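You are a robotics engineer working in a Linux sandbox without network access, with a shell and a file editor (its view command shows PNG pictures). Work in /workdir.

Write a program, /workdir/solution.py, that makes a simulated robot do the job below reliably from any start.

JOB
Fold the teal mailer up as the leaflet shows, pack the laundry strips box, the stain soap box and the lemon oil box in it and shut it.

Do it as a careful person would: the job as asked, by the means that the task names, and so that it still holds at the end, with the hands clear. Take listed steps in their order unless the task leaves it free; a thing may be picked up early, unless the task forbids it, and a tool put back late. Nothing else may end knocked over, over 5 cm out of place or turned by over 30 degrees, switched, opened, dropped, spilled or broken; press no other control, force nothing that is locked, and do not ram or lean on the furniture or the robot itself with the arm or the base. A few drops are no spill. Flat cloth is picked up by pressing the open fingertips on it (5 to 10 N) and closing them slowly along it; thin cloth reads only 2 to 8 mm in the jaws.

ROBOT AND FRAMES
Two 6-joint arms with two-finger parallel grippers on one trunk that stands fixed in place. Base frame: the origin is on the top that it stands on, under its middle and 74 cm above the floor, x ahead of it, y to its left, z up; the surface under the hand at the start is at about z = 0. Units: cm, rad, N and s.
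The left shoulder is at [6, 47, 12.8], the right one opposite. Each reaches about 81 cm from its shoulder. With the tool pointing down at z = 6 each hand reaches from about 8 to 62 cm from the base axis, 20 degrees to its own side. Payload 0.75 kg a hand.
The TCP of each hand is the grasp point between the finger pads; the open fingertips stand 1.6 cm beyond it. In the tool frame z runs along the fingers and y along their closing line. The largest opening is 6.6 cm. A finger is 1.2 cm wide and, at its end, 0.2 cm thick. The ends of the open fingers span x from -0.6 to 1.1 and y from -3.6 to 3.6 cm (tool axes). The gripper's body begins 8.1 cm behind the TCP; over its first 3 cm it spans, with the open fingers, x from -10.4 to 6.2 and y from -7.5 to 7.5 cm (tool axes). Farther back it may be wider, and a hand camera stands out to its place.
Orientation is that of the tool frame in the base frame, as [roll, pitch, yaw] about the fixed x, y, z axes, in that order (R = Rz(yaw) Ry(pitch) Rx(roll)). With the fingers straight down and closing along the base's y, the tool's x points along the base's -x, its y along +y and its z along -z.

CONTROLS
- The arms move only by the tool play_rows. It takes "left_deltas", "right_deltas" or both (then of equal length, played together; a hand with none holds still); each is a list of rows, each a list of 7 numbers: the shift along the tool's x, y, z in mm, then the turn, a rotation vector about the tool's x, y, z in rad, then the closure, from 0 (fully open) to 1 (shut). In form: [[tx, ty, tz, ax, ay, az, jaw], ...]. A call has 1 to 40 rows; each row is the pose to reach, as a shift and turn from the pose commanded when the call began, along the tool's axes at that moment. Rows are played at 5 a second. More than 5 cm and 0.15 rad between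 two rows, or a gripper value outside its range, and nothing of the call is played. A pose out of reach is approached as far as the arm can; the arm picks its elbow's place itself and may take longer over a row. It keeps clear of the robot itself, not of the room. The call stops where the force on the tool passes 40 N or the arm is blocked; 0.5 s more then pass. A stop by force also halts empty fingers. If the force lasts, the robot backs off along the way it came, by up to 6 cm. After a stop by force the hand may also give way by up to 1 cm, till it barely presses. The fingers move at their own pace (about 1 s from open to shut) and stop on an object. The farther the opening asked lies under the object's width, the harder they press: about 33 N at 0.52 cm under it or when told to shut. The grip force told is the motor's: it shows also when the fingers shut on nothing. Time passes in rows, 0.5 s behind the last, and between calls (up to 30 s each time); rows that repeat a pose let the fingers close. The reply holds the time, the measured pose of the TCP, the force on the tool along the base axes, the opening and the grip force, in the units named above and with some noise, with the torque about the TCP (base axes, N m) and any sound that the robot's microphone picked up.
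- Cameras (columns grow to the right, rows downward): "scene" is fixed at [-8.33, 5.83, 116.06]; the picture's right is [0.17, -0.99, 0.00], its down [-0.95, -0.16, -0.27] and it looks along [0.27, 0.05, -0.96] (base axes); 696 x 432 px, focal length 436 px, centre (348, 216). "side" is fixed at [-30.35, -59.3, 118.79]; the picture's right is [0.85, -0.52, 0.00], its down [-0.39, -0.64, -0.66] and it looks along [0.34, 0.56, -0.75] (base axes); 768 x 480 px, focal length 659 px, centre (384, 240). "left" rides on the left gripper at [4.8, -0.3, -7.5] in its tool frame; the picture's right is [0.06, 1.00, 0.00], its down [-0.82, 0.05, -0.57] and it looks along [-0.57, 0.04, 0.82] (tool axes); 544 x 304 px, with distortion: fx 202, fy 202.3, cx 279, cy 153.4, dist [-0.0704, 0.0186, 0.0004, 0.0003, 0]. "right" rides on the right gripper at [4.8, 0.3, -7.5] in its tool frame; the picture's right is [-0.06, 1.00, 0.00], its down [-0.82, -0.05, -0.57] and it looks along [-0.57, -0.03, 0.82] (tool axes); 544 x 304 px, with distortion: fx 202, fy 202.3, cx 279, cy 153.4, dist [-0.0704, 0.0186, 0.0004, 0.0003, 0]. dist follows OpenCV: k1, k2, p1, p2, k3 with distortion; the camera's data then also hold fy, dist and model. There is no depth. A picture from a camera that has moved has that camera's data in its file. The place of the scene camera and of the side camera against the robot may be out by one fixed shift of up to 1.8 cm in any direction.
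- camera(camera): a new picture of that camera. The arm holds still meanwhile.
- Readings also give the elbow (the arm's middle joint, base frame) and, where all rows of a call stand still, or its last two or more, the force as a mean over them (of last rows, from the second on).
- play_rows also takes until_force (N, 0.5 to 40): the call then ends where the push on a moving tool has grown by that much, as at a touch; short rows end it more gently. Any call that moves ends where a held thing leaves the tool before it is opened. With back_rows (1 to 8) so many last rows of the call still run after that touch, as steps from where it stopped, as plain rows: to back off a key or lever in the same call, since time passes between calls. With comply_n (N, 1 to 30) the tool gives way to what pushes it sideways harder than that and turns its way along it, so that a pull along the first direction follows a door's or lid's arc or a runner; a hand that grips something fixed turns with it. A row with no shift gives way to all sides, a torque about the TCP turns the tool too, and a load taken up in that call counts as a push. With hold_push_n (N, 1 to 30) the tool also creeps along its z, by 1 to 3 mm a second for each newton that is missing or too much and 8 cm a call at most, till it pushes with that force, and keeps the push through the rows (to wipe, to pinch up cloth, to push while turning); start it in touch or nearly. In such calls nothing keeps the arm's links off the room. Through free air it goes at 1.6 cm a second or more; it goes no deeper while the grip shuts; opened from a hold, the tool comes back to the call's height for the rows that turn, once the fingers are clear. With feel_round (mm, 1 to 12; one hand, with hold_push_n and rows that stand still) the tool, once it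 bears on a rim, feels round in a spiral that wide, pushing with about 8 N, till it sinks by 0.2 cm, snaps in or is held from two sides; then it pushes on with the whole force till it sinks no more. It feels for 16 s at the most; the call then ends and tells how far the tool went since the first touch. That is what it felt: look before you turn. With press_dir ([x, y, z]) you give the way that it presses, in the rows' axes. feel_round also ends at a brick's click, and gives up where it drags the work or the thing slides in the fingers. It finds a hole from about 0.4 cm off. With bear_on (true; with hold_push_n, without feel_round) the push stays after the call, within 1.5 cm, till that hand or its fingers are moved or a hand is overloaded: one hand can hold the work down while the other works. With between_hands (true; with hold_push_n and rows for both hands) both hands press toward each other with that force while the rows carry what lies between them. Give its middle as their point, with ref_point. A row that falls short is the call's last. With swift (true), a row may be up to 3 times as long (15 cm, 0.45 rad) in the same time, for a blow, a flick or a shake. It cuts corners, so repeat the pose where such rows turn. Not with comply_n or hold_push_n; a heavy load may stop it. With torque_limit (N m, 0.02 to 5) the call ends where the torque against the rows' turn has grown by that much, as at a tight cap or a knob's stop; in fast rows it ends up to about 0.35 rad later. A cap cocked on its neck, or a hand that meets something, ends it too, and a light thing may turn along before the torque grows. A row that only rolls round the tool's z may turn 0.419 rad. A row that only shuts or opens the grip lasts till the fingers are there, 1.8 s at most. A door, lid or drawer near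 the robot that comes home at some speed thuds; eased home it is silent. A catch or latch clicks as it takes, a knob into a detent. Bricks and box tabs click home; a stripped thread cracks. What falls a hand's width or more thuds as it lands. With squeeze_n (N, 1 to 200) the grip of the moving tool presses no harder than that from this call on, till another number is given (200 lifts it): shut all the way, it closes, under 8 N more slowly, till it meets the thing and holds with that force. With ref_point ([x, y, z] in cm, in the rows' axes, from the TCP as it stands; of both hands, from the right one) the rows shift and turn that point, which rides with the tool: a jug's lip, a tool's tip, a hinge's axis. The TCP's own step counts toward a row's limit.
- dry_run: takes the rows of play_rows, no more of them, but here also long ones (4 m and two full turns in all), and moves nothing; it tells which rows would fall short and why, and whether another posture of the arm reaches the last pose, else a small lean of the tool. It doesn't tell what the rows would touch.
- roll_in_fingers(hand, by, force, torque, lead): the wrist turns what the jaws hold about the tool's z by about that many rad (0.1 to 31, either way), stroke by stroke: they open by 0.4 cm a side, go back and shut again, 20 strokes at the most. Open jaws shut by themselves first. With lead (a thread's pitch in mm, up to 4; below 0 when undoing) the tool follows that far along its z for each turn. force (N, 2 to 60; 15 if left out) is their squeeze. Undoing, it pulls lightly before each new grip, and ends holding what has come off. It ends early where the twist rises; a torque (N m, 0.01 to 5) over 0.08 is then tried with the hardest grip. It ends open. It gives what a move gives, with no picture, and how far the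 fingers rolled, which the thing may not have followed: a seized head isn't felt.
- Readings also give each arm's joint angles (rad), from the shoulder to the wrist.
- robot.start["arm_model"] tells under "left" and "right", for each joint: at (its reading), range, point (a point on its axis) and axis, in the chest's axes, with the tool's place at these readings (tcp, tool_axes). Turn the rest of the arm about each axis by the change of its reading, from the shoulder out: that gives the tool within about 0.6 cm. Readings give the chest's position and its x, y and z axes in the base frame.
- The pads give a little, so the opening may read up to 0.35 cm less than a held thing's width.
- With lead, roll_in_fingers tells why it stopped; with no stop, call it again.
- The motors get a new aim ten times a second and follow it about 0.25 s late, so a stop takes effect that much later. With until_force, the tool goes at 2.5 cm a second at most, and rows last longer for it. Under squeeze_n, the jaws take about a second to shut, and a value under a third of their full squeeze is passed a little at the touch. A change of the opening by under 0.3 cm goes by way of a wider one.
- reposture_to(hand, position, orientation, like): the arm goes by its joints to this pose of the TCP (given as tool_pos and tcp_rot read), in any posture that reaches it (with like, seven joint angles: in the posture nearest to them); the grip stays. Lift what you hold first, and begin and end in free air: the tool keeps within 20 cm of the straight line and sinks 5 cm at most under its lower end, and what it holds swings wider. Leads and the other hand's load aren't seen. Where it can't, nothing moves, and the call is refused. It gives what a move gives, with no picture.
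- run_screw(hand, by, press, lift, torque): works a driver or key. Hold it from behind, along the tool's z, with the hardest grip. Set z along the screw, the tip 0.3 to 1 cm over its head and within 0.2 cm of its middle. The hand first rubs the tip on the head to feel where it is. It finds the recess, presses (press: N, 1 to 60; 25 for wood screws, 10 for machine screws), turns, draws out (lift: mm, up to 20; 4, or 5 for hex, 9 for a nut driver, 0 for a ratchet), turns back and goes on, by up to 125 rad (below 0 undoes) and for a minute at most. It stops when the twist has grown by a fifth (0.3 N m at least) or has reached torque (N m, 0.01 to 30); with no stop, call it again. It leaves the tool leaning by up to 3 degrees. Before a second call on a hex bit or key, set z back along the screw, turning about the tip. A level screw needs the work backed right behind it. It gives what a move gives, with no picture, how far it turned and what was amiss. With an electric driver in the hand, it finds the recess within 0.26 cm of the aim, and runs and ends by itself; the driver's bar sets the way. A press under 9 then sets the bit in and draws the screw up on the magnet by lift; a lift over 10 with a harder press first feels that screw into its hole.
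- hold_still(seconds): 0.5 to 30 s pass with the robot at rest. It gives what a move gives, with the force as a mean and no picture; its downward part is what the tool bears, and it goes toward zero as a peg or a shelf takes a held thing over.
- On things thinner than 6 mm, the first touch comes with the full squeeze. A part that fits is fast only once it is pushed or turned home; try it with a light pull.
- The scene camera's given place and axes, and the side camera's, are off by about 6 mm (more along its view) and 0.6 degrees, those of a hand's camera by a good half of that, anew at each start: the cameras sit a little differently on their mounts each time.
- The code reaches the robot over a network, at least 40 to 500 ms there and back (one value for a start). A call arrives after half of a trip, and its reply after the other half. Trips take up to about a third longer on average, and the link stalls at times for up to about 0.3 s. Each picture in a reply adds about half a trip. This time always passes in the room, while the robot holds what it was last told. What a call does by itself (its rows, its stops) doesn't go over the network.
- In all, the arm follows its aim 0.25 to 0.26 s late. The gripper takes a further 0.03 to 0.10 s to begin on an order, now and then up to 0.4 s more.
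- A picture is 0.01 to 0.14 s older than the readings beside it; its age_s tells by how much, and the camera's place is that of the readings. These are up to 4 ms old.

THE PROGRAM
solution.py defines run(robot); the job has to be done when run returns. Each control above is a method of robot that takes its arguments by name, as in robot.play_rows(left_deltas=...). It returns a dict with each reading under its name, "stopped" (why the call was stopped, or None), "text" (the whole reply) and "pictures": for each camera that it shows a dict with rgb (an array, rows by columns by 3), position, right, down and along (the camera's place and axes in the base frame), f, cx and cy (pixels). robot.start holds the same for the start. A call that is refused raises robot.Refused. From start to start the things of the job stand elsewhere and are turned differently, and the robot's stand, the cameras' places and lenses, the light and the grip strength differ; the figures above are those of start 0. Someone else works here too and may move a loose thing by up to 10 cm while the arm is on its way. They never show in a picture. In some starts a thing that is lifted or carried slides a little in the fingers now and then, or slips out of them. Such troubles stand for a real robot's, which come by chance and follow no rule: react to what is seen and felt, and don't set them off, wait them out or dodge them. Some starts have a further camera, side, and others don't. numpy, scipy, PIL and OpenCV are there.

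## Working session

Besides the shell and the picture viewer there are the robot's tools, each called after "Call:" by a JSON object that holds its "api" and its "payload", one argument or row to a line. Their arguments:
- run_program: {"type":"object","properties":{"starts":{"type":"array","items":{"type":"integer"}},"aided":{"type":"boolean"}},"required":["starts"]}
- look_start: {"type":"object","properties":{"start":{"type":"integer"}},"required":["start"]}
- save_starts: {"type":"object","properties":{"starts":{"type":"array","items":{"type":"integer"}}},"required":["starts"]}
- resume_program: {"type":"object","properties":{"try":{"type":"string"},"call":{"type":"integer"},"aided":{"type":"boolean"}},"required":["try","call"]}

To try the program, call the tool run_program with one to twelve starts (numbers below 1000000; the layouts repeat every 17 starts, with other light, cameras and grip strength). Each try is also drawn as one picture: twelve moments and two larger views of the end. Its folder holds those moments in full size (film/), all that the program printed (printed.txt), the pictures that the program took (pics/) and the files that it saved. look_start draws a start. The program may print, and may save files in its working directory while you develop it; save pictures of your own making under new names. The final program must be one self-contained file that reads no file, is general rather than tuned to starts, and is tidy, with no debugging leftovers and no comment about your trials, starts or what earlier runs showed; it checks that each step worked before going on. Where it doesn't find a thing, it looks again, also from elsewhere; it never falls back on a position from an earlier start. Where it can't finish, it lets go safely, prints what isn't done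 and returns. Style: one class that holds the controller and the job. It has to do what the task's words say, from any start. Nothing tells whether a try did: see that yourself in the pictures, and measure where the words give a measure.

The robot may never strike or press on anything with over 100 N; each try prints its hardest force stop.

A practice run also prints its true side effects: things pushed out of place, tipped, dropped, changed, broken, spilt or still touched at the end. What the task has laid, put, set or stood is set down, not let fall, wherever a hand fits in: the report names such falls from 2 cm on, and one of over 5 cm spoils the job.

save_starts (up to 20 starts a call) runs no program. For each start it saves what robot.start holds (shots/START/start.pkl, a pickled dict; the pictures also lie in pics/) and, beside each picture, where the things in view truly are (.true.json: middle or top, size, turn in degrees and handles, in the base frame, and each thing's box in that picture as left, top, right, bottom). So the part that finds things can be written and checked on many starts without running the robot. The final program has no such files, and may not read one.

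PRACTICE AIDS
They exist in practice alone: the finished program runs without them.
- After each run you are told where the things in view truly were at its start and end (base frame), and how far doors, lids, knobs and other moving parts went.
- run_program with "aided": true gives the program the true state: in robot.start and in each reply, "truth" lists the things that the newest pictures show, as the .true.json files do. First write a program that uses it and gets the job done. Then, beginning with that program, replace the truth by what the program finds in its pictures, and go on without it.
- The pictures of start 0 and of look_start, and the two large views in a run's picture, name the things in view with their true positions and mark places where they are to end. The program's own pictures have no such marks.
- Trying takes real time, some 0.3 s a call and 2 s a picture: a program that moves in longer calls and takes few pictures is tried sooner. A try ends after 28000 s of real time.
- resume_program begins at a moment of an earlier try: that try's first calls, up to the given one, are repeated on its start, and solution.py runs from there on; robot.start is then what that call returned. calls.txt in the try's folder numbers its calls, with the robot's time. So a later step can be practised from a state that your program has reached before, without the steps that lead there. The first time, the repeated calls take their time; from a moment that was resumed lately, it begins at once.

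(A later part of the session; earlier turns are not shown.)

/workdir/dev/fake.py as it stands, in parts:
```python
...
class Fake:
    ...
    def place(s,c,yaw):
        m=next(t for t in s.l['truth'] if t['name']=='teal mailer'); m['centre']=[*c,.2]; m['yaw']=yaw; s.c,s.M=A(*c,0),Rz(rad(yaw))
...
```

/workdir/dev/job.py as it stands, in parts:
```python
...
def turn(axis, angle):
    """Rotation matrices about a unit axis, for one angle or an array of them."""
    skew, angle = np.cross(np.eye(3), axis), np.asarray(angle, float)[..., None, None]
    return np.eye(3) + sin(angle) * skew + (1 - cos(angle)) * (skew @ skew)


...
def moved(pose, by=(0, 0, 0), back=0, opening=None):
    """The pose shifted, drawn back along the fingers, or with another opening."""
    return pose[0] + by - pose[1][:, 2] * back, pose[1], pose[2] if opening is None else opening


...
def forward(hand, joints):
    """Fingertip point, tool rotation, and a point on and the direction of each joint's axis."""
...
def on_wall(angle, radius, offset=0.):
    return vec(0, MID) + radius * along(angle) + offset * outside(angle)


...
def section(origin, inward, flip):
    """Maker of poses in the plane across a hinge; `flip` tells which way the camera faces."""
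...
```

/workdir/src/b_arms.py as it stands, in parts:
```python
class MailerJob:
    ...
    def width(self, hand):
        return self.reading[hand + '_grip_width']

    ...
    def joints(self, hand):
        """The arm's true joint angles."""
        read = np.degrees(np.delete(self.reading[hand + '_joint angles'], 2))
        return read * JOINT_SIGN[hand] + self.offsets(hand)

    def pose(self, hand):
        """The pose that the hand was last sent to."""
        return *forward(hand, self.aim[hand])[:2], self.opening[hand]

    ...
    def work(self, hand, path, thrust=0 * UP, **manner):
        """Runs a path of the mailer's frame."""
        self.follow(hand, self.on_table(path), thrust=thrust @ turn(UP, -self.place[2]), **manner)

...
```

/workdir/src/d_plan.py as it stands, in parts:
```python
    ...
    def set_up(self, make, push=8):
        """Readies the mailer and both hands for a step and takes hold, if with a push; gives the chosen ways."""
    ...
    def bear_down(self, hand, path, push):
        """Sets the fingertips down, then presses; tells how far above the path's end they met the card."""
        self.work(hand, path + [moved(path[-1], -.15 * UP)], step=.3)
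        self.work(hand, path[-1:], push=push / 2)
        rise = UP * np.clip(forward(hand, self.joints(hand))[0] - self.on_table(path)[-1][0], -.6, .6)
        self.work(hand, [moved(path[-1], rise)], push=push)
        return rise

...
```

```bash
cd /workdir; for d in runs/074*; do echo $d; grep -vE "^ +[RS] \[|   L \[| box |calib|look|glance" $d/log.txt | cut -c1-175 | head -40; done
```

```text
runs/074_start11
0 == 0 find the blank and pull it into the open  cpu 0
21   plan [ 36.     2.5  -84.47] c0.9 right#6/24 m2.8 r1.4 left#95/150 m1.4 r1.4
28      l [-5.9  2.   1.3] err [ 0.1   0.04 -0.02] r [ 0.1 -0.   0.2] F [-0. -0.  2.] w 0.0 g 23.4 F= 0.0 [4.9, 18.8, 0.2] -85.0
29      l [-5.9  1.9  0.5] err [ 0.07 -0.12  0.35] r [-0.3 -0.2 -0.3] F [-5.  2. 22.] w 0.0 g 22.8 F= 0.0 [4.9, 18.8, 0.2] -85.0
30      l [-5.9  1.9  0.5] err [ 0.08 -0.07  0.2 ] r [-0.4 -0.3 -0.4] F [-2.  1. 13.] w 0.0 g 22.6 F= 0.0 [4.9, 18.8, 0.2] -85.0
31      l [-5.9  1.9  0.5] err [ 0.09 -0.09  0.04] r [-0.1 -0.1  0.1] F [2. 0. 4.] w 0.0 g 22.3 F= 0.0 [4.9, 18.8, 0.2] -85.0
31    hold l [-6.   2.   0.3] [-0.27 -0.42 -0.87] w 0.0 F [ 0. -2.  4.]
32      l [ 5.7 22.7  0.4] err [-0.15  0.06 -0.15] r [-0.  -0.4 -0.6] F [-5. -4.  2.] w 0.0 g 22.9 F= 0.1 [22.0, 11.6, 0.2] -98.0
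33      l [-6.2  2.1  0.3] err [-0.01  0.05 -0.19] r [ 0.1 -0.2 -0.5] F [6. 4. 5.] w 0.0 g 22.6 F= 0.1 [22.0, 11.6, 0.2] -99.0
34      l [-4.2  5.4  7.8] err [-0.23 -0.06 -0.18] r [0.  0.1 0.1] F [-5. -4. -0.] w 0.0 g 23.0 F= 0.1 [22.0, 11.6, 0.2] -99.0
41    slid [  4.85  18.66 -84.47] -> [ 22.08  11.56 -98.23] for [ 36.     2.5  -84.47]
41   plan stay c0.4 left#12/24 m2.8 r0.6 right#79/150 m1.4 r1.4
46   plan stay c0.4 left#12/24 m2.8 r0.6 right#74/150 m1.4 r1.2
103 == 1 lift the front wall off the table  cpu 18
103   plan stay c0.6 left#12/24 m2.8 r0.6 right#83/150 m1.4 r1.3
111      r [-0.2  2.2  1.2] err [-0.18 -0.34 -0.15] r [-0.   0.1  0.2] F [ 7. -3.  0.] w 0.0 g 25.4 F= 0.1 [22.0, 11.6, 0.2] -99.0
112      r [-0.2  2.2  0.4] err [-0.19 -0.35  0.26] r [-0.3  0.6  0.3] F [ 8. -3.  9.] w 0.0 g 25.5 F= 0.1 [22.0, 11.7, 0.2] -99.0
113      r [-0.3  2.2  0.5] err [-0.28 -0.34  0.22] r [-0.5  0.5 -0. ] F [-3. -0. 10.] w 0.0 g 25.6 F= 0.1 [22.0, 11.7, 0.2] -99.0
114      r [-0.2  2.1  0.5] err [-0.15 -0.37 -0.04] r [-0.1  0.1  0.2] F [-7.  2. 11.] w 0.0 g 25.6 F= 0.1 [22.0, 11.6, 0.2] -99.0
114    hold r [0.  2.5 0.3] [-0.32 -0.38 -0.87] w 0.0 F [ 3.  6. 11.]
115      l [ -2.1 -12.6   1.6] err [ 0.06 -0.09  0.08] r [ 0.  -0.  -0.2] F [1. 0. 1.] w 2.98 g 0.1 F= 0.1 [22.0, 11.6, 0.2] -99.0
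116      l [ -2.1 -12.6   0.9] err [ 0.13 -0.1   0.21] r [ 0.2 -0.1 -0.2] F [-2. -2.  8.] w 2.89 g 0.0 F= 0.1 [22.0, 11.6, 0.2] -99.0
117      l [ -2.1 -12.6   0.9] err [ 0.13 -0.1   0.06] r [ 0.2 -0.  -0.3] F [ 4. -1.  2.] w 2.91 g 0.0 F= 0.1 [22.0, 11.6, 0.2] -99.0
118      l [ -2.1 -12.6   0.8] err [ 0.07 -0.08 -0.01] r [ 0.  -0.1 -0.3] F [ 4. -0. -1.] w 2.96 g 0.2 F= 0.1 [22.0, 11.6, 0.2] -99.0
119      l [ -2.2 -12.1   0.8] err [ 0.02 -0.37 -0.02] r [-0.2  0.3 -0.8] F [ 2. -4.  1.] w 2.99 g 0.7 F= 0.1 [22.0, 11.6, 0.2] -99.0
120      l [ -2.2 -12.1   0.9] err [-0.04 -0.07  0.02] r [-0.   0.2 -0.4] F [ 2. -4. -2.] w 3.02 g 2.0 F= 0.1 [22.0, 11.6, 0.2] -99.0
121      l [-2.4 -8.6  5.5] err [-0.16  0.09 -0.39] r [-0.1  0.7 -0.4] F [-2. -1. -1.] w 2.96 g 0.0 F= 0.0 [22.0, 11.5, 0.2] -99.0
122      l [-2.2 -9.4  7.8] err [ 0.01 -0.03  0.02] r [-0.1 -0.1 -0.1] F [ 1.  0. -2.] w 2.96 g 0.0 F= 0.0 [22.0, 11.5, 0.2] -99.0
124      l [-2.2 -9.2 16.3] err [ 0.05 -0.1   0.03] r [-0.   0.1 -0.1] F [ 1. -1. -3.] w 2.96 g 0.0 F= 0.0 [22.0, 11.5, 0.2] -99.0
126      r [2.5 5.5 7.9] err [-0.04  0.12  0.06] r [ 0.2  0.  -0.4] F [-2.  1. -2.] w 0.0 g 25.7 F= 0.0 [22.0, 11.5, 0.2] -99.0
133   plan stay c0.6 left#12/24 m2.8 r0.6 right#86/150 m1.4 r1.3
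141      r [-0.2  2.6  1.4] err [-0.18  0.08  0.11] r [-0.1  0.1  0.1] F [ 8. -2.  0.] w 0.0 g 22.5 F= 0.0 [22.0, 11.5, 0.2] -99.0
142      r [-0.2  2.5  0.4] err [-0.19 -0.04  0.24] r [-0.3  0.6 -0.1] F [-1.  2.  5.] w 0.0 g 23.2 F= 0.0 [22.0, 11.6, 0.2] -99.0
143      r [-0.1  2.4  0.4] err [-0.1  -0.05  0.06] r [-0.3  0.3 -0. ] F [ 2. -1.  9.] w 0.0 g 22.5 F= 0.0 [22.0, 11.6, 0.2] -99.0
144      r [-0.1  2.4  0.4] err [-0.13 -0.11 -0.  ] r [-0.2  0.2 -0.1] F [ 2.  0. 16.] w 0.0 g 22.7 F= 0.0 [22.0, 11.6, 0.2] -99.0
144    hold r [0.  2.5 0.3] [-0.32 -0.38 -0.87] w 0.0 F [-0. -2. 16.]
145      l [ -2.1 -12.7   1.6] err [ 0.1  -0.14  0.1 ] r [-0.2  0.1 -0.3] F [ 1. -0.  2.] w 2.96 g 0.0 F= 0.0 [22.0, 11.6, 0.2] -99.0
146      l [ -2.  -12.6   0.8] err [ 0.16 -0.05  0.15] r [ 0.2  0.1 -0.4] F [-2. -2.  8.] w 2.93 g 0.0 F= 0.0 [22.0, 11.6, 0.2] -99.0
147      l [ -2.1 -12.6   0.8] err [ 0.09 -0.03 -0.03] r [ 0.2  0.2 -0.4] F [ 3. -1.  4.] w 2.93 g 0.1 F= 0.0 [22.0, 11.6, 0.2] -99.0
148      l [ -2.  -12.6   0.8] err [ 0.2  -0.1   0.07] r [ 0.4  0.  -0.9] F [ 3. -1.  6.] w 2.93 g 0.0 F= 0.0 [22.0, 11.6, 0.2] -99.0
runs/074_start12
0 == 0 find the blank and pull it into the open  cpu 0
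27   plan [ 31.     2.5  -71.85] c1.0 right#6/24 m2.8 r1.2 left#101/150 m1.4 r1.4
33      l [-6.   1.9  1.4] err [ 0.03 -0.06  0.11] r [ 0.  -0.3  0.3] F [ 1. -1.  2.] w 0.0 g 16.2 F= 0.0 [0.8, 24.6, 0.2] -72.0
34      l [-6.   1.9  0.7] err [-0.   -0.13  0.55] r [-0.5  0.1  0.2] F [-2.  6. 30.] w 0.0 g 15.8 F= 0.0 [0.8, 24.6, 0.2] -72.0
35      l [-6.   1.9  0.7] err [ 0.05 -0.13  0.39] r [-0.5  0.   0.3] F [-1.  3. 20.] w 0.0 g 15.7 F= 0.0 [0.8, 24.6, 0.2] -72.0
36      l [-5.9  1.9  0.7] err [ 0.06 -0.13  0.03] r [-0.5 -0.1  0.3] F [-1. -1.  6.] w 0.0 g 16.8 F= 0.0 [0.8, 24.6, 0.2] -72.0
36    hold l [-6.   2.   0.3] [-0.41 -0.29 -0.87] w 0.0 F [-2.  1.  6.]
37      l [16.6 19.8  0.8] err [ 0.01 -0.34  0.07] r [ 0.   0.  -0.7] F [-7. -3. 11.] w 0.0 g 16.0 F= 0.1 [20.0, 10.9, 0.2] -73.0
38      l [-5.9  1.7  0.7] err [0.08 0.02 0.01] r [ 0.2 -0.  -0.5] F [4. 2. 7.] w 0.0 g 15.8 F= 0.1 [20.1, 10.9, 0.2] -73.0
39      l [-2.8  4.1  8.1] err [-0.11  0.15 -0.04] r [ 0.3  0.  -0.1] F [-6. -2. -1.] w 0.0 g 16.5 F= 0.1 [20.1, 10.9, 0.2] -73.0
45    slid [  1.36  24.19 -71.85] -> [ 20.56  10.48 -72.9 ] for [ 31.     2.5  -71.85]
45   plan [ 31.    2.5 -72.9] c1.0 right#6/24 m2.8 r1.2 left#95/150 m1.4 r1.4
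52      r [5.9 1.9 1.2] err [-0.06 -0.13 -0.08] r [ 0.2 -0.1  0.1] F [-1.  1.  2.] w 0.02 g 16.0 F= 0.1 [20.1, 10.9, 0.2] -73.0
53      r [5.9 2.  0.6] err [-0.13 -0.02  0.45] r [ 0.1  0.2 -0.2] F [ 2. -1.  8.] w 0.02 g 16.2 F= 0.1 [20.1, 11.0, 0.2] -73.0
54      r [5.9 2.  0.6] err [-0.14 -0.03  0.31] r [ 0.1  0.3 -0.2] F [0. 0. 9.] w 0.02 g 15.8 F= 0.1 [20.1, 11.0, 0.2] -73.0
55      r [5.9 1.9 0.7] err [-0.13 -0.06  0.06] r [ 0.   0.3 -0.2] F [-2.  1.  2.] w 0.02 g 16.2 F= 0.1 [20.1, 11.0, 0.2] -73.0
55    hold r [6.  2.  0.3] [-0.41 -0.29 -0.87] w 0.02 F [0. 3. 2.]
56      r [15.8  8.7  0.6] err [-1.01 -0.89  0.01] r [-0.2 -0.2  1.3] F [-1. -6.  9.] w 0.02 g 16.6 F= 0.1 [27.1, 4.4, 0.2] -65.0
57      r [5.9 1.9 0.7] err [0.05 0.13 0.1 ] r [ 0.3 -0.  -0.4] F [-3.  7.  1.] w 0.02 g 16.4 F= 0.1 [27.1, 4.4, 0.2] -65.0
58      r [9.3 4.1 8.2] err [0.11 0.01 0.13] r [ 0.  -0.1 -0.2] F [-0.  0. -3.] w 0.02 g 16.6 F= 0.1 [27.1, 4.3, 0.2] -65.0
64    slid [ 20.56  10.48 -72.9 ] -> [ 27.58   3.95 -64.7 ] for [ 31.    2.5 -72.9]
64   plan stay c1.0 right#9/24 m3.2 r1.0 left#107/150 m1.4 r1.4
69   plan stay c1.0 right#9/24 m3.2 r1.0 left#107/150 m1.4 r1.4
96 == 1 lift the front wall off the table  cpu 21
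96   plan stay c1.0 right#9/24 m3.2 r1.0 left#107/150 m1.4 r1.4
104      l [-0.1  2.5  1.2] err [-0.06  0.02 -0.14] r [-0.1 -0.1  0.1] F [-2.  0.  1.] w 0.0 g 16.7 F= 0.1 [27.1, 4.3, 0.2] -65.0
105      l [0.1 2.5 0.2] err [ 0.08 -0.04  0.01] r [ 0.2 -0.1  0.2] F [0. 1. 3.] w 0.0 g 16.3 F= 0.1 [27.1, 4.3, 0.2] -65.0
106      l [0.1 2.5 0.2] err [ 0.06  0.01 -0.13] r [ 0.  -0.   0.3] F [3. 1. 5.] w 0.0 g 16.1 F= 0.1 [27.1, 4.4, 0.2] -65.0
107      l [0.  2.5 0.1] err [ 0.04 -0.01 -0.03] r [-0.2 -0.3  0.2] F [-1.  1. 25.] w 0.0 g 15.4 F= 0.1 [27.1, 4.4, 0.2] -65.0
107    hold l [0.  2.5 0.3] [ 0.32 -0.38 -0.87] w 0.0 F [ 1.  2. 25.]
108      r [  2.1 -12.3   1.2] err [-0.08  0.05  0.01] r [ 0.1 -0.1  0.4] F [-1.  0.  2.] w 3.01 g 0.0 F= 0.1 [27.1, 4.4, 0.2] -65.0
109      r [  2.1 -12.4   0.6] err [-0.07 -0.03  0.27] r [ 0.1 -0.1  0.6] F [ 5. -4. 14.] w 3.02 g 0.0 F= 0.1 [27.1, 4.4, 0.2] -65.0
110      r [  2.1 -12.4   0.7] err [-0.08  0.01  0.22] r [ 0.2 -0.   0.6] F [ 1. -1.  7.] w 2.99 g 0.1 F= 0.1 [27.1, 4.4, 0.2] -65.0
111      r [  2.2 -12.5   0.7] err [-0.03 -0.09  0.01] r [-0.1 -0.   0.1] F [-1.  1. -2.] w 2.97 g 0.0 F= 0.1 [27.1, 4.4, 0.2] -65.0
112      r [  2.2 -12.1   0.7] err [ 0.01 -0.46 -0.05] r [-0.4 -0.5  0.5] F [ 7. -7.  7.] w 3.08 g 0.4 F= 0.0 [27.1, 4.4, 0.2] -65.0
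113      r [  2.1 -12.    0.8] err [-0.08 -0.09  0.04] r [-0.  -0.2 -0. ] F [-2. -2.  3.] w 3.06 g 1.0 F= 0.0 [27.1, 4.4, 0.2] -65.0
114      r [ 2.6 -8.4  4.8] err [ 0.38  0.31 -0.8 ] r [ 0.1 -0.6 -0.2] F [ 4. -5. -0.] w 3.01 g 0.1 F= 0.1 [27.1, 4.4, 0.2] -65.0
115      r [ 2.1 -9.5  7.4] err [-0.12 -0.06  0.03] r [-0.1  0.2  0.1] F [-3.  2. -1.] w 3.01 g 0.1 F= 0.1 [27.1, 4.4, 0.2] -65.0
117      r [ 2.1 -7.6 15.6] err [ 0.03  0.02 -0.13] r [-0.1 -0.  -0.4] F [ 5. -5. -2.] w 3.01 g 0.2 F= 0.1 [27.1, 4.4, 0.2] -65.0
119      l [-2.6  5.7  7.7] err [0.02 0.06 0.12] r [ 0.3 -0.1 -0.1] F [ 1.  1. -2.] w 0.0 g 16.2 F= 0.1 [27.1, 4.3, 0.2] -65.0
runs/074_start16
0 == 0 find the blank and pull it into the open  cpu 0
24   plan [ 28.5   15.   -75.11] c1.0 left#12/24 m2.8 r1.4 right#127/150 m1.2 r1.1
31      l [0.2 2.1 1.4] err [0.18 0.11 0.08] r [ 0.3 -0.   0.1] F [ 0. -1.  2.] w 0.01 g 24.8 F= 0.0 [-0.1, 24.9, 0.2] -74.0
32      l [0.1 2.  0.7] err [0.12 0.01 0.56] r [-0.1  0.   0.4] F [-7.  6. 28.] w 0.01 g 24.8 F= 0.0 [-0.1, 24.9, 0.2] -74.0
33      l [0.  2.  0.7] err [0.05 0.04 0.38] r [-0.1  0.1  0.5] F [-1.  5. 21.] w 0.01 g 24.9 F= 0.0 [-0.1, 24.9, 0.2] -74.0
34      l [0.1 2.  0.7] err [0.05 0.01 0.02] r [-0.1 -0.1  0.2] F [2. 1. 7.] w 0.01 g 25.0 F= 0.0 [-0.1, 24.9, 0.2] -74.0
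34    hold l [0.  2.  0.3] [-0.28 -0.42 -0.87] w 0.01 F [ 1. -2.  7.]
35      l [17.1 25.9  0.7] err [ 0.38 -0.84 -0.01] r [ 0.  -0.3 -1.1] F [-3. -8. 13.] w 0.01 g 25.1 F= 0.1 [23.2, 15.6, 0.2] -69.0
36      l [0.7 2.3 0.7] err [0.07 0.03 0.03] r [ 0.2 -0.  -0.2] F [0. 0. 6.] w 0.01 g 25.5 F= 0.1 [23.2, 15.6, 0.2] -69.0
37      l [2.7 5.6 8.1] err [-0.16 -0.01 -0.03] r [ 0.1  0.2 -0.1] F [-6. -3. -0.] w 0.01 g 25.2 F= 0.1 [23.2, 15.6, 0.2] -69.0
43    slid [  0.31  24.7  -75.11] -> [ 23.46  15.28 -69.09] for [ 28.5   15.   -75.11]
43   plan stay c0.6 left#12/24 m2.8 r0.7 right#79/150 m1.4 r0.8
48   plan stay c0.6 left#12/24 m2.8 r0.7 right#79/150 m1.4 r0.8
78 == 1 lift the front wall off the table  cpu 17
78   plan [ 31.    12.5  -69.23] c1.0 left#12/24 m2.8 r1.1 right#133/150 m1.2 r1.0
87      l [-6.   2.   1.2] err [ 0.02  0.01 -0.12] r [-0.3 -0.1 -0.2] F [1. 1. 2.] w 0.0 g 26.2 F= 0.1 [23.2, 15.6, 0.2] -69.0
88      l [-6.   2.1  0.6] err [0.04 0.05 0.49] r [-0.4 -0.3 -0.2] F [-1.  2. 14.] w 0.0 g 25.5 F= 0.1 [23.2, 15.6, 0.2] -69.0
89      l [-6.   2.   0.6] err [0.02 0.01 0.31] r [-0.5 -0.4 -0.2] F [ 2.  2. 11.] w 0.0 g 25.4 F= 0.1 [23.2, 15.6, 0.2] -69.0
90      l [-6.   2.   0.6] err [0.02 0.01 0.  ] r [-0.5 -0.4 -0.2] F [2. 1. 4.] w 0.0 g 26.1 F= 0.1 [23.2, 15.6, 0.2] -69.0
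90    hold l [-6.   2.   0.3] [-0.32 -0.38 -0.87] w 0.0 F [ 1. -1.  4.]
91      l [-0.6  8.   0.6] err [ 0.13 -0.34 -0.01] r [-0.1 -0.4 -1.2] F [-6. -5. 13.] w 0.0 g 26.0 F= 0.2 [29.6, 13.0, 0.2] -69.0
92      l [-5.8  1.6  0.6] err [ 0.06 -0.02 -0.04] r [ 0.1 -0.1 -0.3] F [-2. -0. 10.] w 0.0 g 25.4 F= 0.2 [29.6, 13.0, 0.2] -69.0
93      l [-3.3  4.9  7.9] err [-0.    0.12 -0.14] r [ 0.1  0.1 -0.1] F [-5. -3. -0.] w 0.0 g 26.3 F= 0.2 [29.6, 13.0, 0.2] -69.0
100    slid [ 23.24  15.16 -69.23] -> [ 29.59  12.42 -70.08] for [ 31.    12.5  -69.23]
100   plan stay c0.9 left#12/24 m2.8 r0.9 right#133/150 m1.2 r1.2
108      r [-0.   2.5  1.2] err [-0.02 -0.02 -0.06] r [0.3 0.2 0.1] F [ 4. -6. -1.] w 0.0 g 25.5 F= 0.2 [29.6, 13.0, 0.2] -69.0
109      r [-0.2  2.6  0.7] err [-0.18  0.11  0.59] r [ 0.4  0.6 -0.1] F [ 2. -2.  7.] w 0.0 g 25.0 F= 0.2 [29.6, 13.1, 0.2] -69.0
110      r [-0.2  2.6  0.8] err [-0.2   0.1   0.47] r [ 0.   0.6 -0.4] F [-2.  2. 10.] w 0.0 g 25.8 F= 0.2 [29.6, 13.1, 0.2] -69.0
111      r [0.1 2.4 0.7] err [ 0.07 -0.14 -0.09] r [-0.7 -0.4 -0.1] F [-1.  1. 11.] w 0.0 g 25.8 F= 0.2 [29.5, 12.8, 0.2] -69.0
111    hold r [0.  2.5 0.3] [-0.71 -0.   -0.71] w 0.0 F [ 0.  2. 11.]
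112      l [ -2.2 -12.5   1.4] err [ 0.04  0.07 -0.14] r [ 0.2  0.1 -0.1] F [ 1. -0.  2.] w 3.0 g 0.0 F= 0.2 [29.5, 12.8, 0.2] -69.0
113      l [ -2.1 -12.6   0.9] err [ 0.07 -0.06  0.24] r [ 0.4  0.  -0.3] F [-4. -0.  9.] w 2.93 g 0.0 F= 0.2 [29.5, 12.8, 0.2] -69.0
114      l [ -2.  -12.6   0.9] err [ 0.15 -0.07  0.13] r [ 0.3 -0.2 -0.5] F [ 4. -1.  6.] w 2.95 g 0.0 F= 0.2 [29.5, 12.8, 0.2] -69.0
115      l [ -2.2 -12.6   0.9] err [ 0.05 -0.03 -0.03] r [ 0.4  0.  -0.5] F [ 2.  0. -2.] w 2.99 g 0.1 F= 0.2 [29.5, 12.8, 0.2] -69.0
116      l [ -2.2 -12.4   1. ] err [ 0.04 -0.67  0.03] r [-0.1 -0.2 -1.1] F [ 5. -5.  3.] w 3.04 g 0.9 F= 0.2 [29.5, 12.8, 0.2] -69.0
117      l [ -2.3 -12.4   1. ] err [-0.12 -0.33  0.06] r [-0.   0.1 -0.8] F [-1. -3. -0.] w 3.04 g 1.8 F= 0.2 [29.5, 12.8, 0.2] -69.0
118      l [-2.5 -8.4  5.3] err [-0.27  0.26 -0.6 ] r [0.2 1.  0.1] F [-0. -0. -2.] w 3.0 g 0.1 F= 0.0 [29.5, 12.8, 0.2] -69.0
119      l [-2.3 -9.5  7.8] err [-0.06 -0.06  0.02] r [-0.  0. -0.] F [ 0. -0. -3.] w 3.0 g 0.1 F= 0.0 [29.5, 12.8, 0.2] -69.0
121      l [-2.3 -9.2 16.2] err [-0.09 -0.04 -0.04] r [ 0.1 -0.1 -0. ] F [ 0. -0. -2.] w 3.0 g 0.0 F= 0.0 [29.5, 12.8, 0.2] -69.0
123      r [5.9 2.6 6.8] err [ 0.24  0.17 -0.06] r [ 0.1  0.  -0.1] F [-4.  5. -1.] w 0.0 g 26.3 F= 0.0 [29.5, 12.8, 0.2] -69.0
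runs/074_start4
0 == 0 find the blank and pull it into the open  cpu 0
21   plan [ 28.5   15.   -63.42] c0.3 left#12/24 m2.8 r0.7 right#133/150 m1.2 r0.4
23   REFUSED reposture_to it found no way there; nothing moved
25   REFUSED reposture_to it found no way there; nothing moved
27   REFUSED reposture_to it found no way there; nothing moved
35      l [-5.9  2.   1.4] err [0.09 0.04 0.1 ] r [-0.1 -0.2 -0.1] F [-0.  1.  2.] w 0.0 g 15.7 F= 0.0 [10.0, 23.1, 0.2] -64.0
36      l [-5.9  2.   0.7] err [ 0.13 -0.04  0.51] r [-0.3 -0.3  0.1] F [-2.  5. 26.] w 0.0 g 16.0 F= 0.0 [10.0, 23.1, 0.2] -64.0
37      l [-6.   1.9  0.7] err [ 0.04 -0.05  0.37] r [-0.4 -0.1  0.1] F [ 1.  2. 17.] w 0.0 g 15.7 F= 0.0 [10.0, 23.1, 0.2] -64.0
38      l [-6.   1.9  0.7] err [ 0.05 -0.06 -0.  ] r [ 0.  -0.1  0.3] F [3. 0. 2.] w 0.0 g 16.4 F= 0.0 [10.0, 23.1, 0.2] -64.0
38    hold l [-6.   2.   0.3] [-0.38 -0.32 -0.87] w 0.0 F [ 2. -3.  2.]
39      l [ 9.3 14.5  0.6] err [-0.12 -0.31 -0.08] r [-0.4  0.1 -0.6] F [-8. -4. 10.] w 0.0 g 15.6 F= 0.1 [21.7, 17.5, 0.2] -69.0
40      l [-6.   1.7  0.6] err [ 0.08  0.03 -0.04] r [-0.1 -0.1 -0.2] F [4. 1. 2.] w 0.0 g 15.9 F= 0.1 [21.7, 17.5, 0.2] -69.0
41      l [-3.1  4.2  8. ] err [-0.11 -0.   -0.05] r [ 0.   0.  -0.3] F [-4. -2.  0.] w 0.0 g 16.0 F= 0.1 [21.7, 17.5, 0.2] -69.0
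43   tight transit right -0.6
44   STOP reposture_to stopped (right hand): the arm was blocked (hand on the robot's body); the commanded pose is now the measured o []
44 Starting the step afresh: stopped (right hand): the arm was blocked (hand on the robot's body); the commanded pose is now the measured one
51   plan stay c0.1 left#12/24 m2.8 r0.6 right#121/150 m1.2 r0.4
69   tight transit right -1.7
74   tight transit right -1.9
86 == 1 lift the front wall off the table  cpu 15
86   plan [ 33.5   15.   -68.57] c0.6 right#7/24 m2.7 r1.0 left#41/150 m1.6 r1.6
92      l [-6.   2.   1.3] err [-0.03 -0.03 -0.04] r [-0.1 -0.3 -0.2] F [ 1. -0.  1.] w 0.0 g 17.5 F= 0.1 [21.7, 17.5, 0.2] -69.0
93      l [-6.   2.   0.4] err [-0.02  0.01  0.29] r [-0.3 -0.5 -0.4] F [-1.  2. 12.] w 0.0 g 16.4 F= 0.1 [21.7, 17.5, 0.2] -69.0
94      l [-6.   2.   0.5] err [ 0.   -0.02  0.15] r [-0.3 -0.5 -0.3] F [1. 2. 9.] w 0.0 g 17.4 F= 0.1 [21.7, 17.5, 0.2] -69.0
95      l [-6.   2.   0.5] err [-0.01 -0.03  0.01] r [-0.3 -0.3 -0.1] F [2. 1. 4.] w 0.0 g 17.4 F= 0.1 [21.7, 17.5, 0.2] -69.0
95    hold l [-6.   2.   0.3] [-0.28 -0.42 -0.87] w 0.0 F [ 1. -2.  4.]
96      l [ 0.5 11.9  0.4] err [-0.13 -0.13 -0.06] r [-0.   0.  -0.5] F [-8. -5. 11.] w 0.0 g 17.5 F= 0.1 [30.2, 16.4, 0.2] -84.0
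97      l [-6.1  2.   0.4] err [ 0.02  0.1  -0.  ] r [ 0.2 -0.1 -0.1] F [6. 4. 4.] w 0.0 g 17.8 F= 0.1 [30.2, 16.4, 0.2] -84.0
98      l [-4.2  5.2  7.8] err [-0.26 -0.05 -0.1 ] r [-0.1  0.2  0. ] F [-4. -3.  0.] w 0.0 g 17.3 F= 0.1 [30.2, 16.4, 0.2] -84.0
104    slid [ 21.77  17.49 -68.57] -> [ 30.26  16.53 -83.54] for [ 33.5   15.   -68.57]
104   plan [ 26.    20.   -83.54] c0.7 left#12/24 m2.8 r1.6 right#127/150 m1.2 r0.8
111      l [6.  2.  1.3] err [-0.02 -0.04 -0.04] r [ 0.  -0.2  0.1] F [-3. -2.  1.] w 0.02 g 15.2 F= 0.1 [30.2, 16.4, 0.2] -84.0
112      l [6.1 2.  0.3] err [0.07 0.01 0.16] r [ 0.2 -0.3 -0.4] F [-2. -1.  5.] w 0.02 g 15.6 F= 0.1 [30.2, 16.4, 0.2] -84.0
113      l [6.  2.  0.3] err [-0.03  0.01 -0.03] r [ 0.1 -0.1 -0.1] F [3. 0. 5.] w 0.02 g 15.5 F= 0.1 [30.2, 16.4, 0.2] -84.0
114      l [6.  2.  0.3] err [ 0.01 -0.04  0.01] r [ 0.  -0.2  0. ] F [3. 2. 6.] w 0.02 g 15.0 F= 0.1 [30.2, 16.5, 0.2] -84.0
114    hold l [6.  2.  0.3] [ 0.36  0.35 -0.87] w 0.02 F [ 2. -3.  6.]
115      l [ 2.  -1.5  0.3] err [-0.    0.29  0.04] r [ 0.1 -0.1  0.3] F [-1.  1.  4.] w 0.02 g 15.7 F= 0.1 [26.9, 19.7, 0.2] -87.0
116      l [6.1 2.3 0.3] err [0.06 0.02 0.07] r [-0.  -0.1 -0.1] F [-4. -3.  6.] w 0.02 g 15.2 F= 0.1 [26.9, 19.7, 0.2] -87.0
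117      l [ 3.  -0.6  7.4] err [-0.15 -0.07 -0.32] r [-0.1  0.4  0.1] F [ 3.  1. -1.] w 0.02 g 15.0 F= 0.1 [26.9, 19.7, 0.2] -87.0
123    slid [ 30.26  16.53 -83.54] -> [ 26.98  19.81 -87.07] for [ 26.    20.   -83.54]
runs/074_start8
0 == 0 find the blank and pull it into the open  cpu 0
25   plan [ 31.    10.   -60.04] c1.0 right#6/24 m2.8 r1.4 left#110/150 m1.5 r1.5
31      l [-6.1  2.   1.4] err [-0.13  0.03  0.12] r [ 0.1  0.1 -0.1] F [0. 1. 1.] w 0.02 g 20.6 F= 0.0 [8.5, 25.8, 0.2] -61.0
32      l [-6.   1.9  0.7] err [-0.04 -0.15  0.53] r [-0.3  0.3 -0. ] F [ 1.  4. 32.] w 0.02 g 20.7 F= 0.0 [8.5, 25.8, 0.2] -61.0
33      l [-6.   1.9  0.7] err [ 0.   -0.12  0.41] r [-0.3  0.1  0.1] F [ 1.  1. 20.] w 0.02 g 20.6 F= 0.0 [8.5, 25.8, 0.2] -61.0
34      l [-6.   1.9  0.7] err [ 0.01 -0.13  0.04] r [0.  0.1 0.3] F [ 0. -1. -1.] w 0.02 g 20.8 F= 0.0 [8.5, 25.8, 0.2] -61.0
34    hold l [-6.   2.   0.3] [-0.45 -0.21 -0.87] w 0.02 F [-0. -0. -1.]
35      l [17.5 11.3  0.6] err [ 0.05 -0.55 -0.15] r [-0.  -0.1 -0.9] F [-5. -3. 10.] w 0.02 g 20.5 F= 0.1 [26.0, 12.5, 0.2] -57.0
36      l [-5.9  1.4  0.6] err [ 0.06 -0.03 -0.1 ] r [0.4 0.1 0. ] F [-5.  0.  5.] w 0.02 g 20.3 F= 0.1 [26.0, 12.5, 0.2] -57.0
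37      l [-2.5  3.3  8. ] err [-0.19  0.18 -0.19] r [ 0.  -0.1 -0.2] F [-5. -1. -0.] w 0.02 g 20.2 F= 0.1 [26.0, 12.4, 0.2] -57.0
43    slid [  8.57  25.79 -60.04] -> [ 26.19  12.69 -56.82] for [ 31.    10.   -60.04]
43   plan [ 28.5   12.5  -56.82] c1.0 right#6/24 m2.8 r1.0 left#107/150 m1.4 r1.4
49      l [-0.1  1.9  1.2] err [-0.1  -0.14 -0.15] r [-0.3 -0.  -0.2] F [0. 1. 2.] w 0.0 g 20.2 F= 0.1 [26.0, 12.4, 0.2] -57.0
50      l [0.  1.8 0.6] err [ 0.   -0.19  0.46] r [-0.4 -0.  -0.2] F [-4.  2. 12.] w 0.0 g 19.8 F= 0.1 [26.0, 12.4, 0.2] -57.0
51      l [0.  1.8 0.6] err [ 0.   -0.19  0.31] r [-0.4 -0.  -0.2] F [-3. -1.  9.] w 0.0 g 20.2 F= 0.1 [26.0, 12.4, 0.2] -57.0
52      l [0.  1.8 0.6] err [ 0.   -0.19  0.  ] r [-0.4 -0.  -0.1] F [ 1. -0.  4.] w 0.0 g 19.8 F= 0.1 [26.0, 12.4, 0.2] -57.0
52    hold l [0.  2.  0.3] [-0.31 -0.4  -0.87] w 0.0 F [ 0. -1.  4.]
53      l [1.5 3.4 0.6] err [ 0.07 -0.46 -0.03] r [ 0.  -0.3 -0.8] F [-7. -4. 12.] w 0.0 g 19.6 F= 0.1 [27.6, 12.0, 0.2] -57.0
54      l [0.1 1.5 0.6] err [ 0.05 -0.05  0.01] r [ 0.1 -0.1 -0.2] F [-0.  1.  6.] w 0.0 g 20.1 F= 0.1 [27.7, 12.0, 0.2] -57.0
55      l [2.6 4.7 7.9] err [ 0.05  0.03 -0.12] r [ 0.3 -0.1 -0. ] F [-5. -1. -1.] w 0.0 g 19.6 F= 0.1 [27.7, 12.0, 0.2] -57.0
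60    slid [ 26.19  12.69 -56.82] -> [ 27.85  12.27 -56.53] for [ 28.5   12.5  -56.82]
60   plan stay c0.8 right#6/24 m2.8 r0.8 left#59/150 m1.6 r1.6
65   plan stay c0.7 right#6/24 m2.8 r0.7 left#59/150 m1.6 r1.6
116 == 1 lift the front wall off the table  cpu 21
116   plan stay c0.7 right#6/24 m2.8 r0.7 left#59/150 m1.6 r1.6
124      l [-0.2  2.6  1.4] err [-0.25  0.11  0.07] r [-0.1  0.   0. ] F [1. 1. 2.] w 0.0 g 22.1 F= 0.1 [27.7, 12.0, 0.2] -57.0
125      l [0.  2.5 0.2] err [0.02 0.04 0.02] r [-0.  -0.1 -0.1] F [-1.  1.  5.] w 0.0 g 22.1 F= 0.1 [27.7, 11.9, 0.2] -57.0
126      l [0.  2.5 0.2] err [ 0.03  0.02 -0.12] r [-0.  -0.2 -0.3] F [4. 1. 6.] w 0.0 g 21.7 F= 0.1 [27.7, 11.9, 0.2] -57.0
127      l [0.  2.5 0.2] err [0.02 0.02 0.  ] r [-0.1 -0.4 -0.1] F [ 4.  2. 19.] w 0.0 g 22.7 F= 0.1 [27.7, 11.9, 0.2] -57.0
127    hold l [0.  2.5 0.3] [ 0.17 -0.2  -0.97] w 0.0 F [ 4. -3. 19.]
128      r [  2.2 -12.5   1.5] err [-0.04  0.04  0.02] r [0.2 0.3 0.1] F [-1. -0.  2.] w 3.0 g 0.1 F= 0.1 [27.7, 11.9, 0.2] -57.0
129      r [  2.1 -12.5   1. ] err [-0.08  0.    0.39] r [ 0.4 -0.1  0.5] F [ 3. -6. 14.] w 2.98 g 0.0 F= 0.1 [27.7, 11.9, 0.2] -57.0
130      r [  2.1 -12.5   1. ] err [-0.08  0.    0.24] r [ 0.4 -0.1  0.6] F [ 0. -0.  5.] w 2.91 g 0.0 F= 0.1 [27.7, 11.9, 0.2] -57.0
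131      r [  2.2 -12.6   1. ] err [ 0.   -0.07 -0.06] r [-0.2 -0.   0.2] F [-1.  1.  2.] w 2.95 g 0.1 F= 0.1 [27.7, 11.9, 0.2] -57.0
132      r [  1.8 -12.2   1.1] err [-0.39 -0.5   0.07] r [-0.2 -0.5  0.5] F [ 6. -9.  9.] w 3.02 g 0.9 F= 0.1 [27.7, 11.9, 0.2] -57.0
133      r [  1.8 -12.3   1.1] err [-0.41 -0.23  0.04] r [ 0.4 -0.1  0.3] F [-4. -0.  3.] w 3.02 g 0.3 F= 0.1 [27.7, 11.9, 0.2] -57.0
134      r [ 2.5 -8.7  4.9] err [ 0.26  0.01 -0.97] r [-0.7 -0.6 -0. ] F [ 5. -6. -0.] w 2.99 g 0.1 F= 0.8 [27.7, 11.9, 0.2] -57.0
135      r [ 2.1 -9.4  7.8] err [-0.08  0.03  0.03] r [ 0.2  0.5 -0. ] F [-5.  7. -0.] w 2.99 g 0.1 F= 0.8 [27.7, 11.9, 0.2] -57.0
137      r [ 2.4 -9.2 16.2] err [ 0.2  -0.1  -0.09] r [ 0.1  0.1 -0.1] F [ 5. -5. -2.] w 2.99 g 0.1 F= 0.8 [27.7, 11.9, 0.2] -57.0
139      l [-1.1  4.3  8.6] err [0.3  0.18 0.17] r [ 0.1 -0.1 -0.2] F [ 1.  0. -2.] w 0.0 g 22.4 F= 0.8 [27.7, 11.9, 0.2] -57.0
runs/074_start9
0 == 0 find the blank and pull it into the open  cpu 0
26   plan [ 26.    15.   -84.02] c1.0 left#12/24 m2.8 r1.2 right#79/150 m1.4 r1.2
32      l [-0.   1.9  1.3] err [-0.01 -0.08  0.04] r [-0.1 -0.1 -0.3] F [1. 0. 2.] w 0.0 g 20.5 F= 0.0 [6.6, 21.0, 0.2] -85.0
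33      l [0.1 1.9 0.5] err [ 0.06 -0.09  0.35] r [-0.4 -0.3 -0.4] F [-5.  2. 16.] w 0.0 g 19.9 F= 0.0 [6.6, 21.0, 0.2] -85.0
34      l [0.1 2.  0.5] err [ 0.07 -0.05  0.21] r [-0.5 -0.4 -0.4] F [-0.  1. 10.] w 0.0 g 19.3 F= 0.0 [6.6, 21.0, 0.2] -85.0
35      l [0.  1.9 0.5] err [ 0.05 -0.1   0.01] r [-0.2 -0.  -0. ] F [2. 0. 4.] w 0.0 g 19.9 F= 0.0 [6.6, 21.0, 0.2] -85.0
35    hold l [0.  2.  0.3] [-0.2  -0.46 -0.87] w 0.0 F [ 1. -2.  4.]
36      l [ 8.2 19.8  0.5] err [ 0.37 -0.59 -0.03] r [-0.2 -0.  -1.5] F [-2. -6. 10.] w 0.0 g 19.8 F= 0.1 [21.8, 14.7, 0.2] -81.0
37      l [-0.1  2.5  0.5] err [ 0.04  0.04 -0.02] r [-0.5 -0.1 -0.5] F [0. 3. 9.] w 0.0 g 19.7 F= 0.1 [21.8, 14.7, 0.2] -81.0
38      l [1.2 6.  8. ] err [-0.19 -0.14  0.05] r [-0.2 -0.2 -0.2] F [-4. -3. -1.] w 0.0 g 20.2 F= 0.1 [21.8, 14.7, 0.2] -81.0
44    slid [  6.87  20.87 -84.02] -> [ 22.27  14.71 -80.71] for [ 26.    15.   -84.02]
44   plan [ 28.5   12.5  -80.71] c1.0 left#12/24 m2.8 r1.3 right#79/150 m1.4 r1.3
50      l [-6.   2.   1.3] err [ 0.05 -0.04 -0.01] r [ 0.  -0.2  0.1] F [-0.  0.  1.] w 0.01 g 21.7 F= 0.1 [21.8, 14.7, 0.2] -81.0
51      l [-6.   2.   0.5] err [ 0.01 -0.04  0.34] r [-0.2 -0.3  0.1] F [-1.  1. 13.] w 0.01 g 22.2 F= 0.1 [21.8, 14.7, 0.2] -81.0
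52      l [-6.   2.   0.5] err [ 0.01 -0.04  0.19] r [-0.2 -0.3  0.1] F [0. 1. 9.] w 0.01 g 22.1 F= 0.1 [21.8, 14.7, 0.2] -81.0
53      l [-6.   2.   0.5] err [ 0.02 -0.03  0.03] r [-0.2 -0.4 -0.1] F [3. 2. 2.] w 0.01 g 21.7 F= 0.1 [21.8, 14.7, 0.2] -81.0
53    hold l [-6.   2.   0.3] [-0.24 -0.44 -0.87] w 0.01 F [ 2. -3.  2.]
54      l [-2.6  7.4  0.5] err [ 0.17 -0.35 -0.  ] r [-0.3 -0.5 -1. ] F [-5. -6. 12.] w 0.01 g 22.0 F= 0.1 [26.9, 12.4, 0.2] -82.0
55      l [-5.8  1.7  0.5] err [0.04 0.03 0.01] r [-0.  -0.3 -0.3] F [-0.  2.  7.] w 0.01 g 21.9 F= 0.1 [26.9, 12.3, 0.2] -82.0
56      l [-4.   5.2  7.7] err [-0.12  0.08 -0.21] r [ 0.1 -0.  -0.2] F [-4. -3.  0.] w 0.01 g 21.8 F= 0.1 [26.9, 12.4, 0.2] -82.0
61    slid [ 22.27  14.71 -80.71] -> [ 27.29  12.47 -81.64] for [ 28.5   12.5  -80.71]
61   plan stay c1.0 left#12/24 m2.8 r1.0 right#79/150 m1.4 r1.4
66   plan stay c1.0 left#12/24 m2.8 r1.0 right#79/150 m1.4 r1.4
94 == 1 lift the front wall off the table  cpu 21
94   plan stay c1.0 left#12/24 m2.8 r1.0 right#79/150 m1.4 r1.4
102      r [0.  2.6 1.3] err [ 0.03  0.1  -0.03] r [ 0.2  0.2 -0. ] F [ 5. -3.  1.] w 0.0 g 21.3 F= 0.1 [26.9, 12.4, 0.2] -82.0
103      r [0.  2.5 0.3] err [0.03 0.   0.15] r [ 0.1  0.1 -0.3] F [ 2. -1.  4.] w 0.0 g 21.2 F= 0.1 [26.9, 12.4, 0.2] -82.0
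104      r [-0.   2.5  0.3] err [-0.   -0.04 -0.  ] r [ 0.1  0.3 -0.1] F [-5.  3.  8.] w 0.0 g 21.0 F= 0.1 [26.9, 12.4, 0.2] -82.0
105      r [0.  2.5 0.3] err [ 0.03 -0.04 -0.02] r [ 0.1  0.2 -0. ] F [-2.  1. 15.] w 0.0 g 21.1 F= 0.1 [26.8, 12.4, 0.2] -82.0
105    hold r [0.  2.5 0.3] [-0.5  -0.   -0.87] w 0.0 F [ 0.  2. 15.]
106      l [ -2.1 -12.7   1.5] err [ 0.08 -0.14 -0.02] r [ 0.2 -0.1 -0.3] F [ 0. -0.  2.] w 2.97 g 0.0 F= 0.1 [26.8, 12.4, 0.2] -82.0
107      l [ -2.1 -12.7   0.9] err [ 0.12 -0.17  0.24] r [ 0.4 -0.1 -0.8] F [ 0. -2.  9.] w 2.87 g 0.0 F= 0.1 [26.8, 12.4, 0.2] -82.0
108      l [ -2.1 -12.7   0.9] err [ 0.12 -0.19  0.12] r [ 0.2 -0.1 -0.8] F [ 3. -2.  3.] w 2.92 g 0.0 F= 0.1 [26.8, 12.4, 0.2] -82.0
109      l [ -2.1 -12.6   0.9] err [ 0.06 -0.11 -0.04] r [-0.   0.1 -0.6] F [ 3. -1. -1.] w 2.92 g 0.1 F= 0.1 [26.8, 12.4, 0.2] -82.0
110      l [ -2.1 -12.1   0.9] err [ 0.05 -0.38 -0.04] r [-0.3  0.  -0.7] F [ 3. -3.  1.] w 2.98 g 0.3 F= 0.0 [26.8, 12.4, 0.2] -82.0
111      l [ -2.2 -12.1   0.9] err [-0.03 -0.11  0.  ] r [-0.1 -0.1 -0.2] F [ 1. -2. -0.] w 2.99 g 1.0 F= 0.0 [26.8, 12.4, 0.2] -82.0
112      l [-2.4 -8.5  5.3] err [-0.24  0.14 -0.54] r [ 0.3  0.7 -0. ] F [-3. -1.  1.] w 2.97 g 0.1 F= 0.0 [26.8, 12.4, 0.2] -82.0
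113      l [-2.2 -9.5  7.8] err [-0.01 -0.11  0.05] r [ 0.1  0.2 -0. ] F [ 0. -0. -3.] w 2.97 g 0.1 F= 0.0 [26.8, 12.4, 0.2] -82.0
115      l [-2.2 -9.1 16.3] err [-0.06  0.06  0.01] r [-0.2 -0.1 -0. ] F [ 0.  0. -2.] w 2.97 g 0.1 F= 0.0 [26.8, 12.4, 0.2] -82.0
117      r [4.1 2.4 7.8] err [ 0.02 -0.07  0.03] r [-0.3  0.1 -0.1] F [-5.  4. -1.] w 0.0 g 20.8 F= 0.0 [26.8, 12.4, 0.2] -82.0
```

```bash
cd /workdir; cat > dev/x_prise.py <<'E'
(hand,(_,(down,),arc),*_),hold=b.set_up(b.prising,20)
side=1 if b.hand_at[1]==hand else -1
flip=1 if section(vec(0,0,0),V,1)(vec(0,0),58)[1][:,0]@down[1][:,0]>0 else -1
def F(): return b.T['teal mailer front wall']['now']
def st():
    M=turn(UP,b.place[2]); P=forward(hand,b.joints(hand))[0]; e=(P-b.pose(hand)[0])@M; f=vec(*b.reading[hand+'_force'])@M
    return f"[{F():.1f} e{e[1]:.2f},{e[2]:.2f} f{f[1]:.0f},{f[2]:.0f} g{b.reading[hand+'_gripper_force']:.1f} w{b.width(hand):.2f}]"
at=partial(section(vec(side*2.2,-HALF_V,0),V,flip),opening=3.,finger=1)
for lean,thrust,rot in ((58,16,.6),(70,16,.6),(80,16,.6),(45,16,.6),(70,24,.6),(58,24,0)):
    down=at(vec(-FRONT_WALL-.5,0),lean); out=[]
    b.work(hand,[moved(down,2*UP),moved(down,.7*UP)],step=2)
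    rise=b.bear_down(hand,[down],4); down=moved(down,rise)
    b.work(hand,[moved(down,.6*V)],push=4,thrust=2*V,step=.2); out.append(st())
    b.work(hand,[moved(down,.7*V)],push=4,thrust=thrust*V); out.append(st())
    for a in (2,5,9,14):
        p=moved(at(on_wall(a,FRONT_WALL-.2),lean+rot*a),rise-.15*UP)
        b.work(hand,[p],thrust=thrust*vec(0,cos(a),-sin(a)),step=.2); out.append(st())
    b.work(hand,[moved(p,-2*V)])
    b.log(lean,thrust,rot,f'rise {rise[2]:.2f}',*out,F(),b.T['teal mailer']['centre'])
E
echo '{"jobs":[{"at":["074_start9",94],"cp":1,"exp":"/workdir/dev/x_prise.py"}]}' > dev/cfg.json
```

```text
(no output)
```

Call:
{"api": "resume_program", "payload": {
  "try": "074_start9",
  "call": 94,
  "aided": true
}}

```text
start 9: the program ran to its end; ended at 220 s after 80 calls; force stops 0; side effects: sample box is still touched; picture: runs/075_start9/film.png
truly, at the start (base frame, cm): teal mailer middle [6.6, 21.0, 0.2], turned -85.0 degrees; laundry strips box middle [1.5, -21.1, 1.7], turned 63.0 degrees; teal mailer inside top [7.0, 21.0, 0.3], turned -85.0 degrees; stain soap box middle [9.6, -25.3, 1.8], turned 63.0 degrees; lemon oil box middle [17.1, -29.1, 1.8], turned 63.0 degrees; teal mailer right lid wing middle [27.4, 11.0, 0.2], turned to 0.0 degrees (shut 90.0, open 0.0); teal mailer right back ear middle [17.6, 9.1, 0.2], turned to 0.0 degrees (shut 90.0, open 0.0); teal mailer tuck flap middle [35.6, 23.7, 0.2], turned to -0.0 degrees (shut 90.0, open 0.0); teal mailer lid middle [26.2, 22.8, 0.2], turned to -0.0 degrees (shut 90.0, open 0.0); teal mailer back wall middle [16.5, 21.9, 0.2], turned to -0.0 degrees (shut 90.0, open 0.0); teal mailer right inner wall middle [8.6, -0.5, 0.2], turned to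 0.0 degrees (shut 90.0, open 0.0); teal mailer right wall top middle [8.2, 3.3, 0.2], turned to 0.0 degrees (shut 90.0, open 0.0); teal mailer right outer wall middle [7.9, 7.2, 0.2], turned to 0.0 degrees (shut 90.0, open 0.0); small black board middle [9.3, -25.1, 0.5], turned 63.0 degrees; teal mailer left lid wing middle [25.2, 34.7, 0.2], turned to 0.0 degrees (shut 90.0, open 0.0); teal mailer right front ear middle [-2.0, 7.3, 0.2], turned to -0.0 degrees (shut 90.0, open 0.0)
truly, at the end (base frame, cm): teal mailer middle [27.3, 12.3, 0.2], turned -84.0 degrees; laundry strips box middle [1.5, -21.1, 1.7], turned 63.0 degrees; teal mailer inside top [27.7, 12.4, 0.3], turned -84.0 degrees; stain soap box middle [9.6, -25.3, 1.8], turned 63.0 degrees; lemon oil box middle [17.1, -29.1, 1.8], turned 63.0 degrees; teal mailer front wall middle [17.4, 11.3, 0.2], turned to 0.5 degrees (shut 90.0, open 0.0); teal mailer back wall middle [37.2, 13.3, 0.2], turned to 0.0 degrees (shut 90.0, open 0.0); teal mailer left front ear middle [16.2, 24.2, 0.2], turned to 0.1 degrees (shut 90.0, open 0.0); teal mailer right outer wall middle [28.7, -1.5, 0.2], turned to 0.7 degrees (shut 90.0, open 0.0); teal mailer right back ear middle [38.4, 0.5, 0.2], turned to 0.0 degrees (shut 90.0, open 0.0); teal mailer left outer wall middle [25.9, 26.2, 0.2], turned to 0.0 degrees (shut 90.0, open 0.0); teal mailer left back ear middle [35.8, 26.1, 0.2], turned to 0.1 degrees (shut 90.0, open 0.0); teal mailer right front ear middle [18.8, -1.5, 0.2], turned to 0.2 degrees (shut 90.0, open 0.0); teal mailer right wall top middle [29.1, -5.4, 0.2], turned to -0.1 degrees (shut 90.0, open 0.0); teal mailer lid middle [47.0, 14.3, 0.2], turned to -0.0 degrees (shut 90.0, open 0.0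); teal mailer left wall top middle [25.5, 30.0, 0.2], turned to -0.1 degrees (shut 90.0, open 0.0)
truly, parts that move: teal mailer right lid wing turns from 90 (shut) to 0 (open) degrees: 0 at the start, 0 to 0.1 on the way, 0.1 at the end; teal mailer right back ear turns from 90 (shut) to 0 (open) degrees: 0 at the start, 0 to 0 on the way, 0 at the end; teal mailer tuck flap turns from 90 (shut) to 0 (open) degrees: -0 at the start, -0 to -0 on the way, 0 at the end; teal mailer lid turns from 90 (shut) to 0 (open) degrees: -0 at the start, -0 to -0 on the way, -0 at the end; teal mailer back wall turns from 90 (shut) to 0 (open) degrees: -0 at the start, -0 to -0 on the way, 0 at the end; teal mailer right inner wall turns from 90 (shut) to 0 (open) degrees: 0 at the start, 0 to 0 on the way, 0 at the end; teal mailer right wall top turns from 90 (shut) to 0 (open) degrees: 0 at the start, -0.1 to 0 on the way, -0.1 at the end; teal mailer right outer wall turns from 90 (shut) to 0 (open) degrees: 0 at the start, 0 to 0.7 on the way, 0.7 at the end
```

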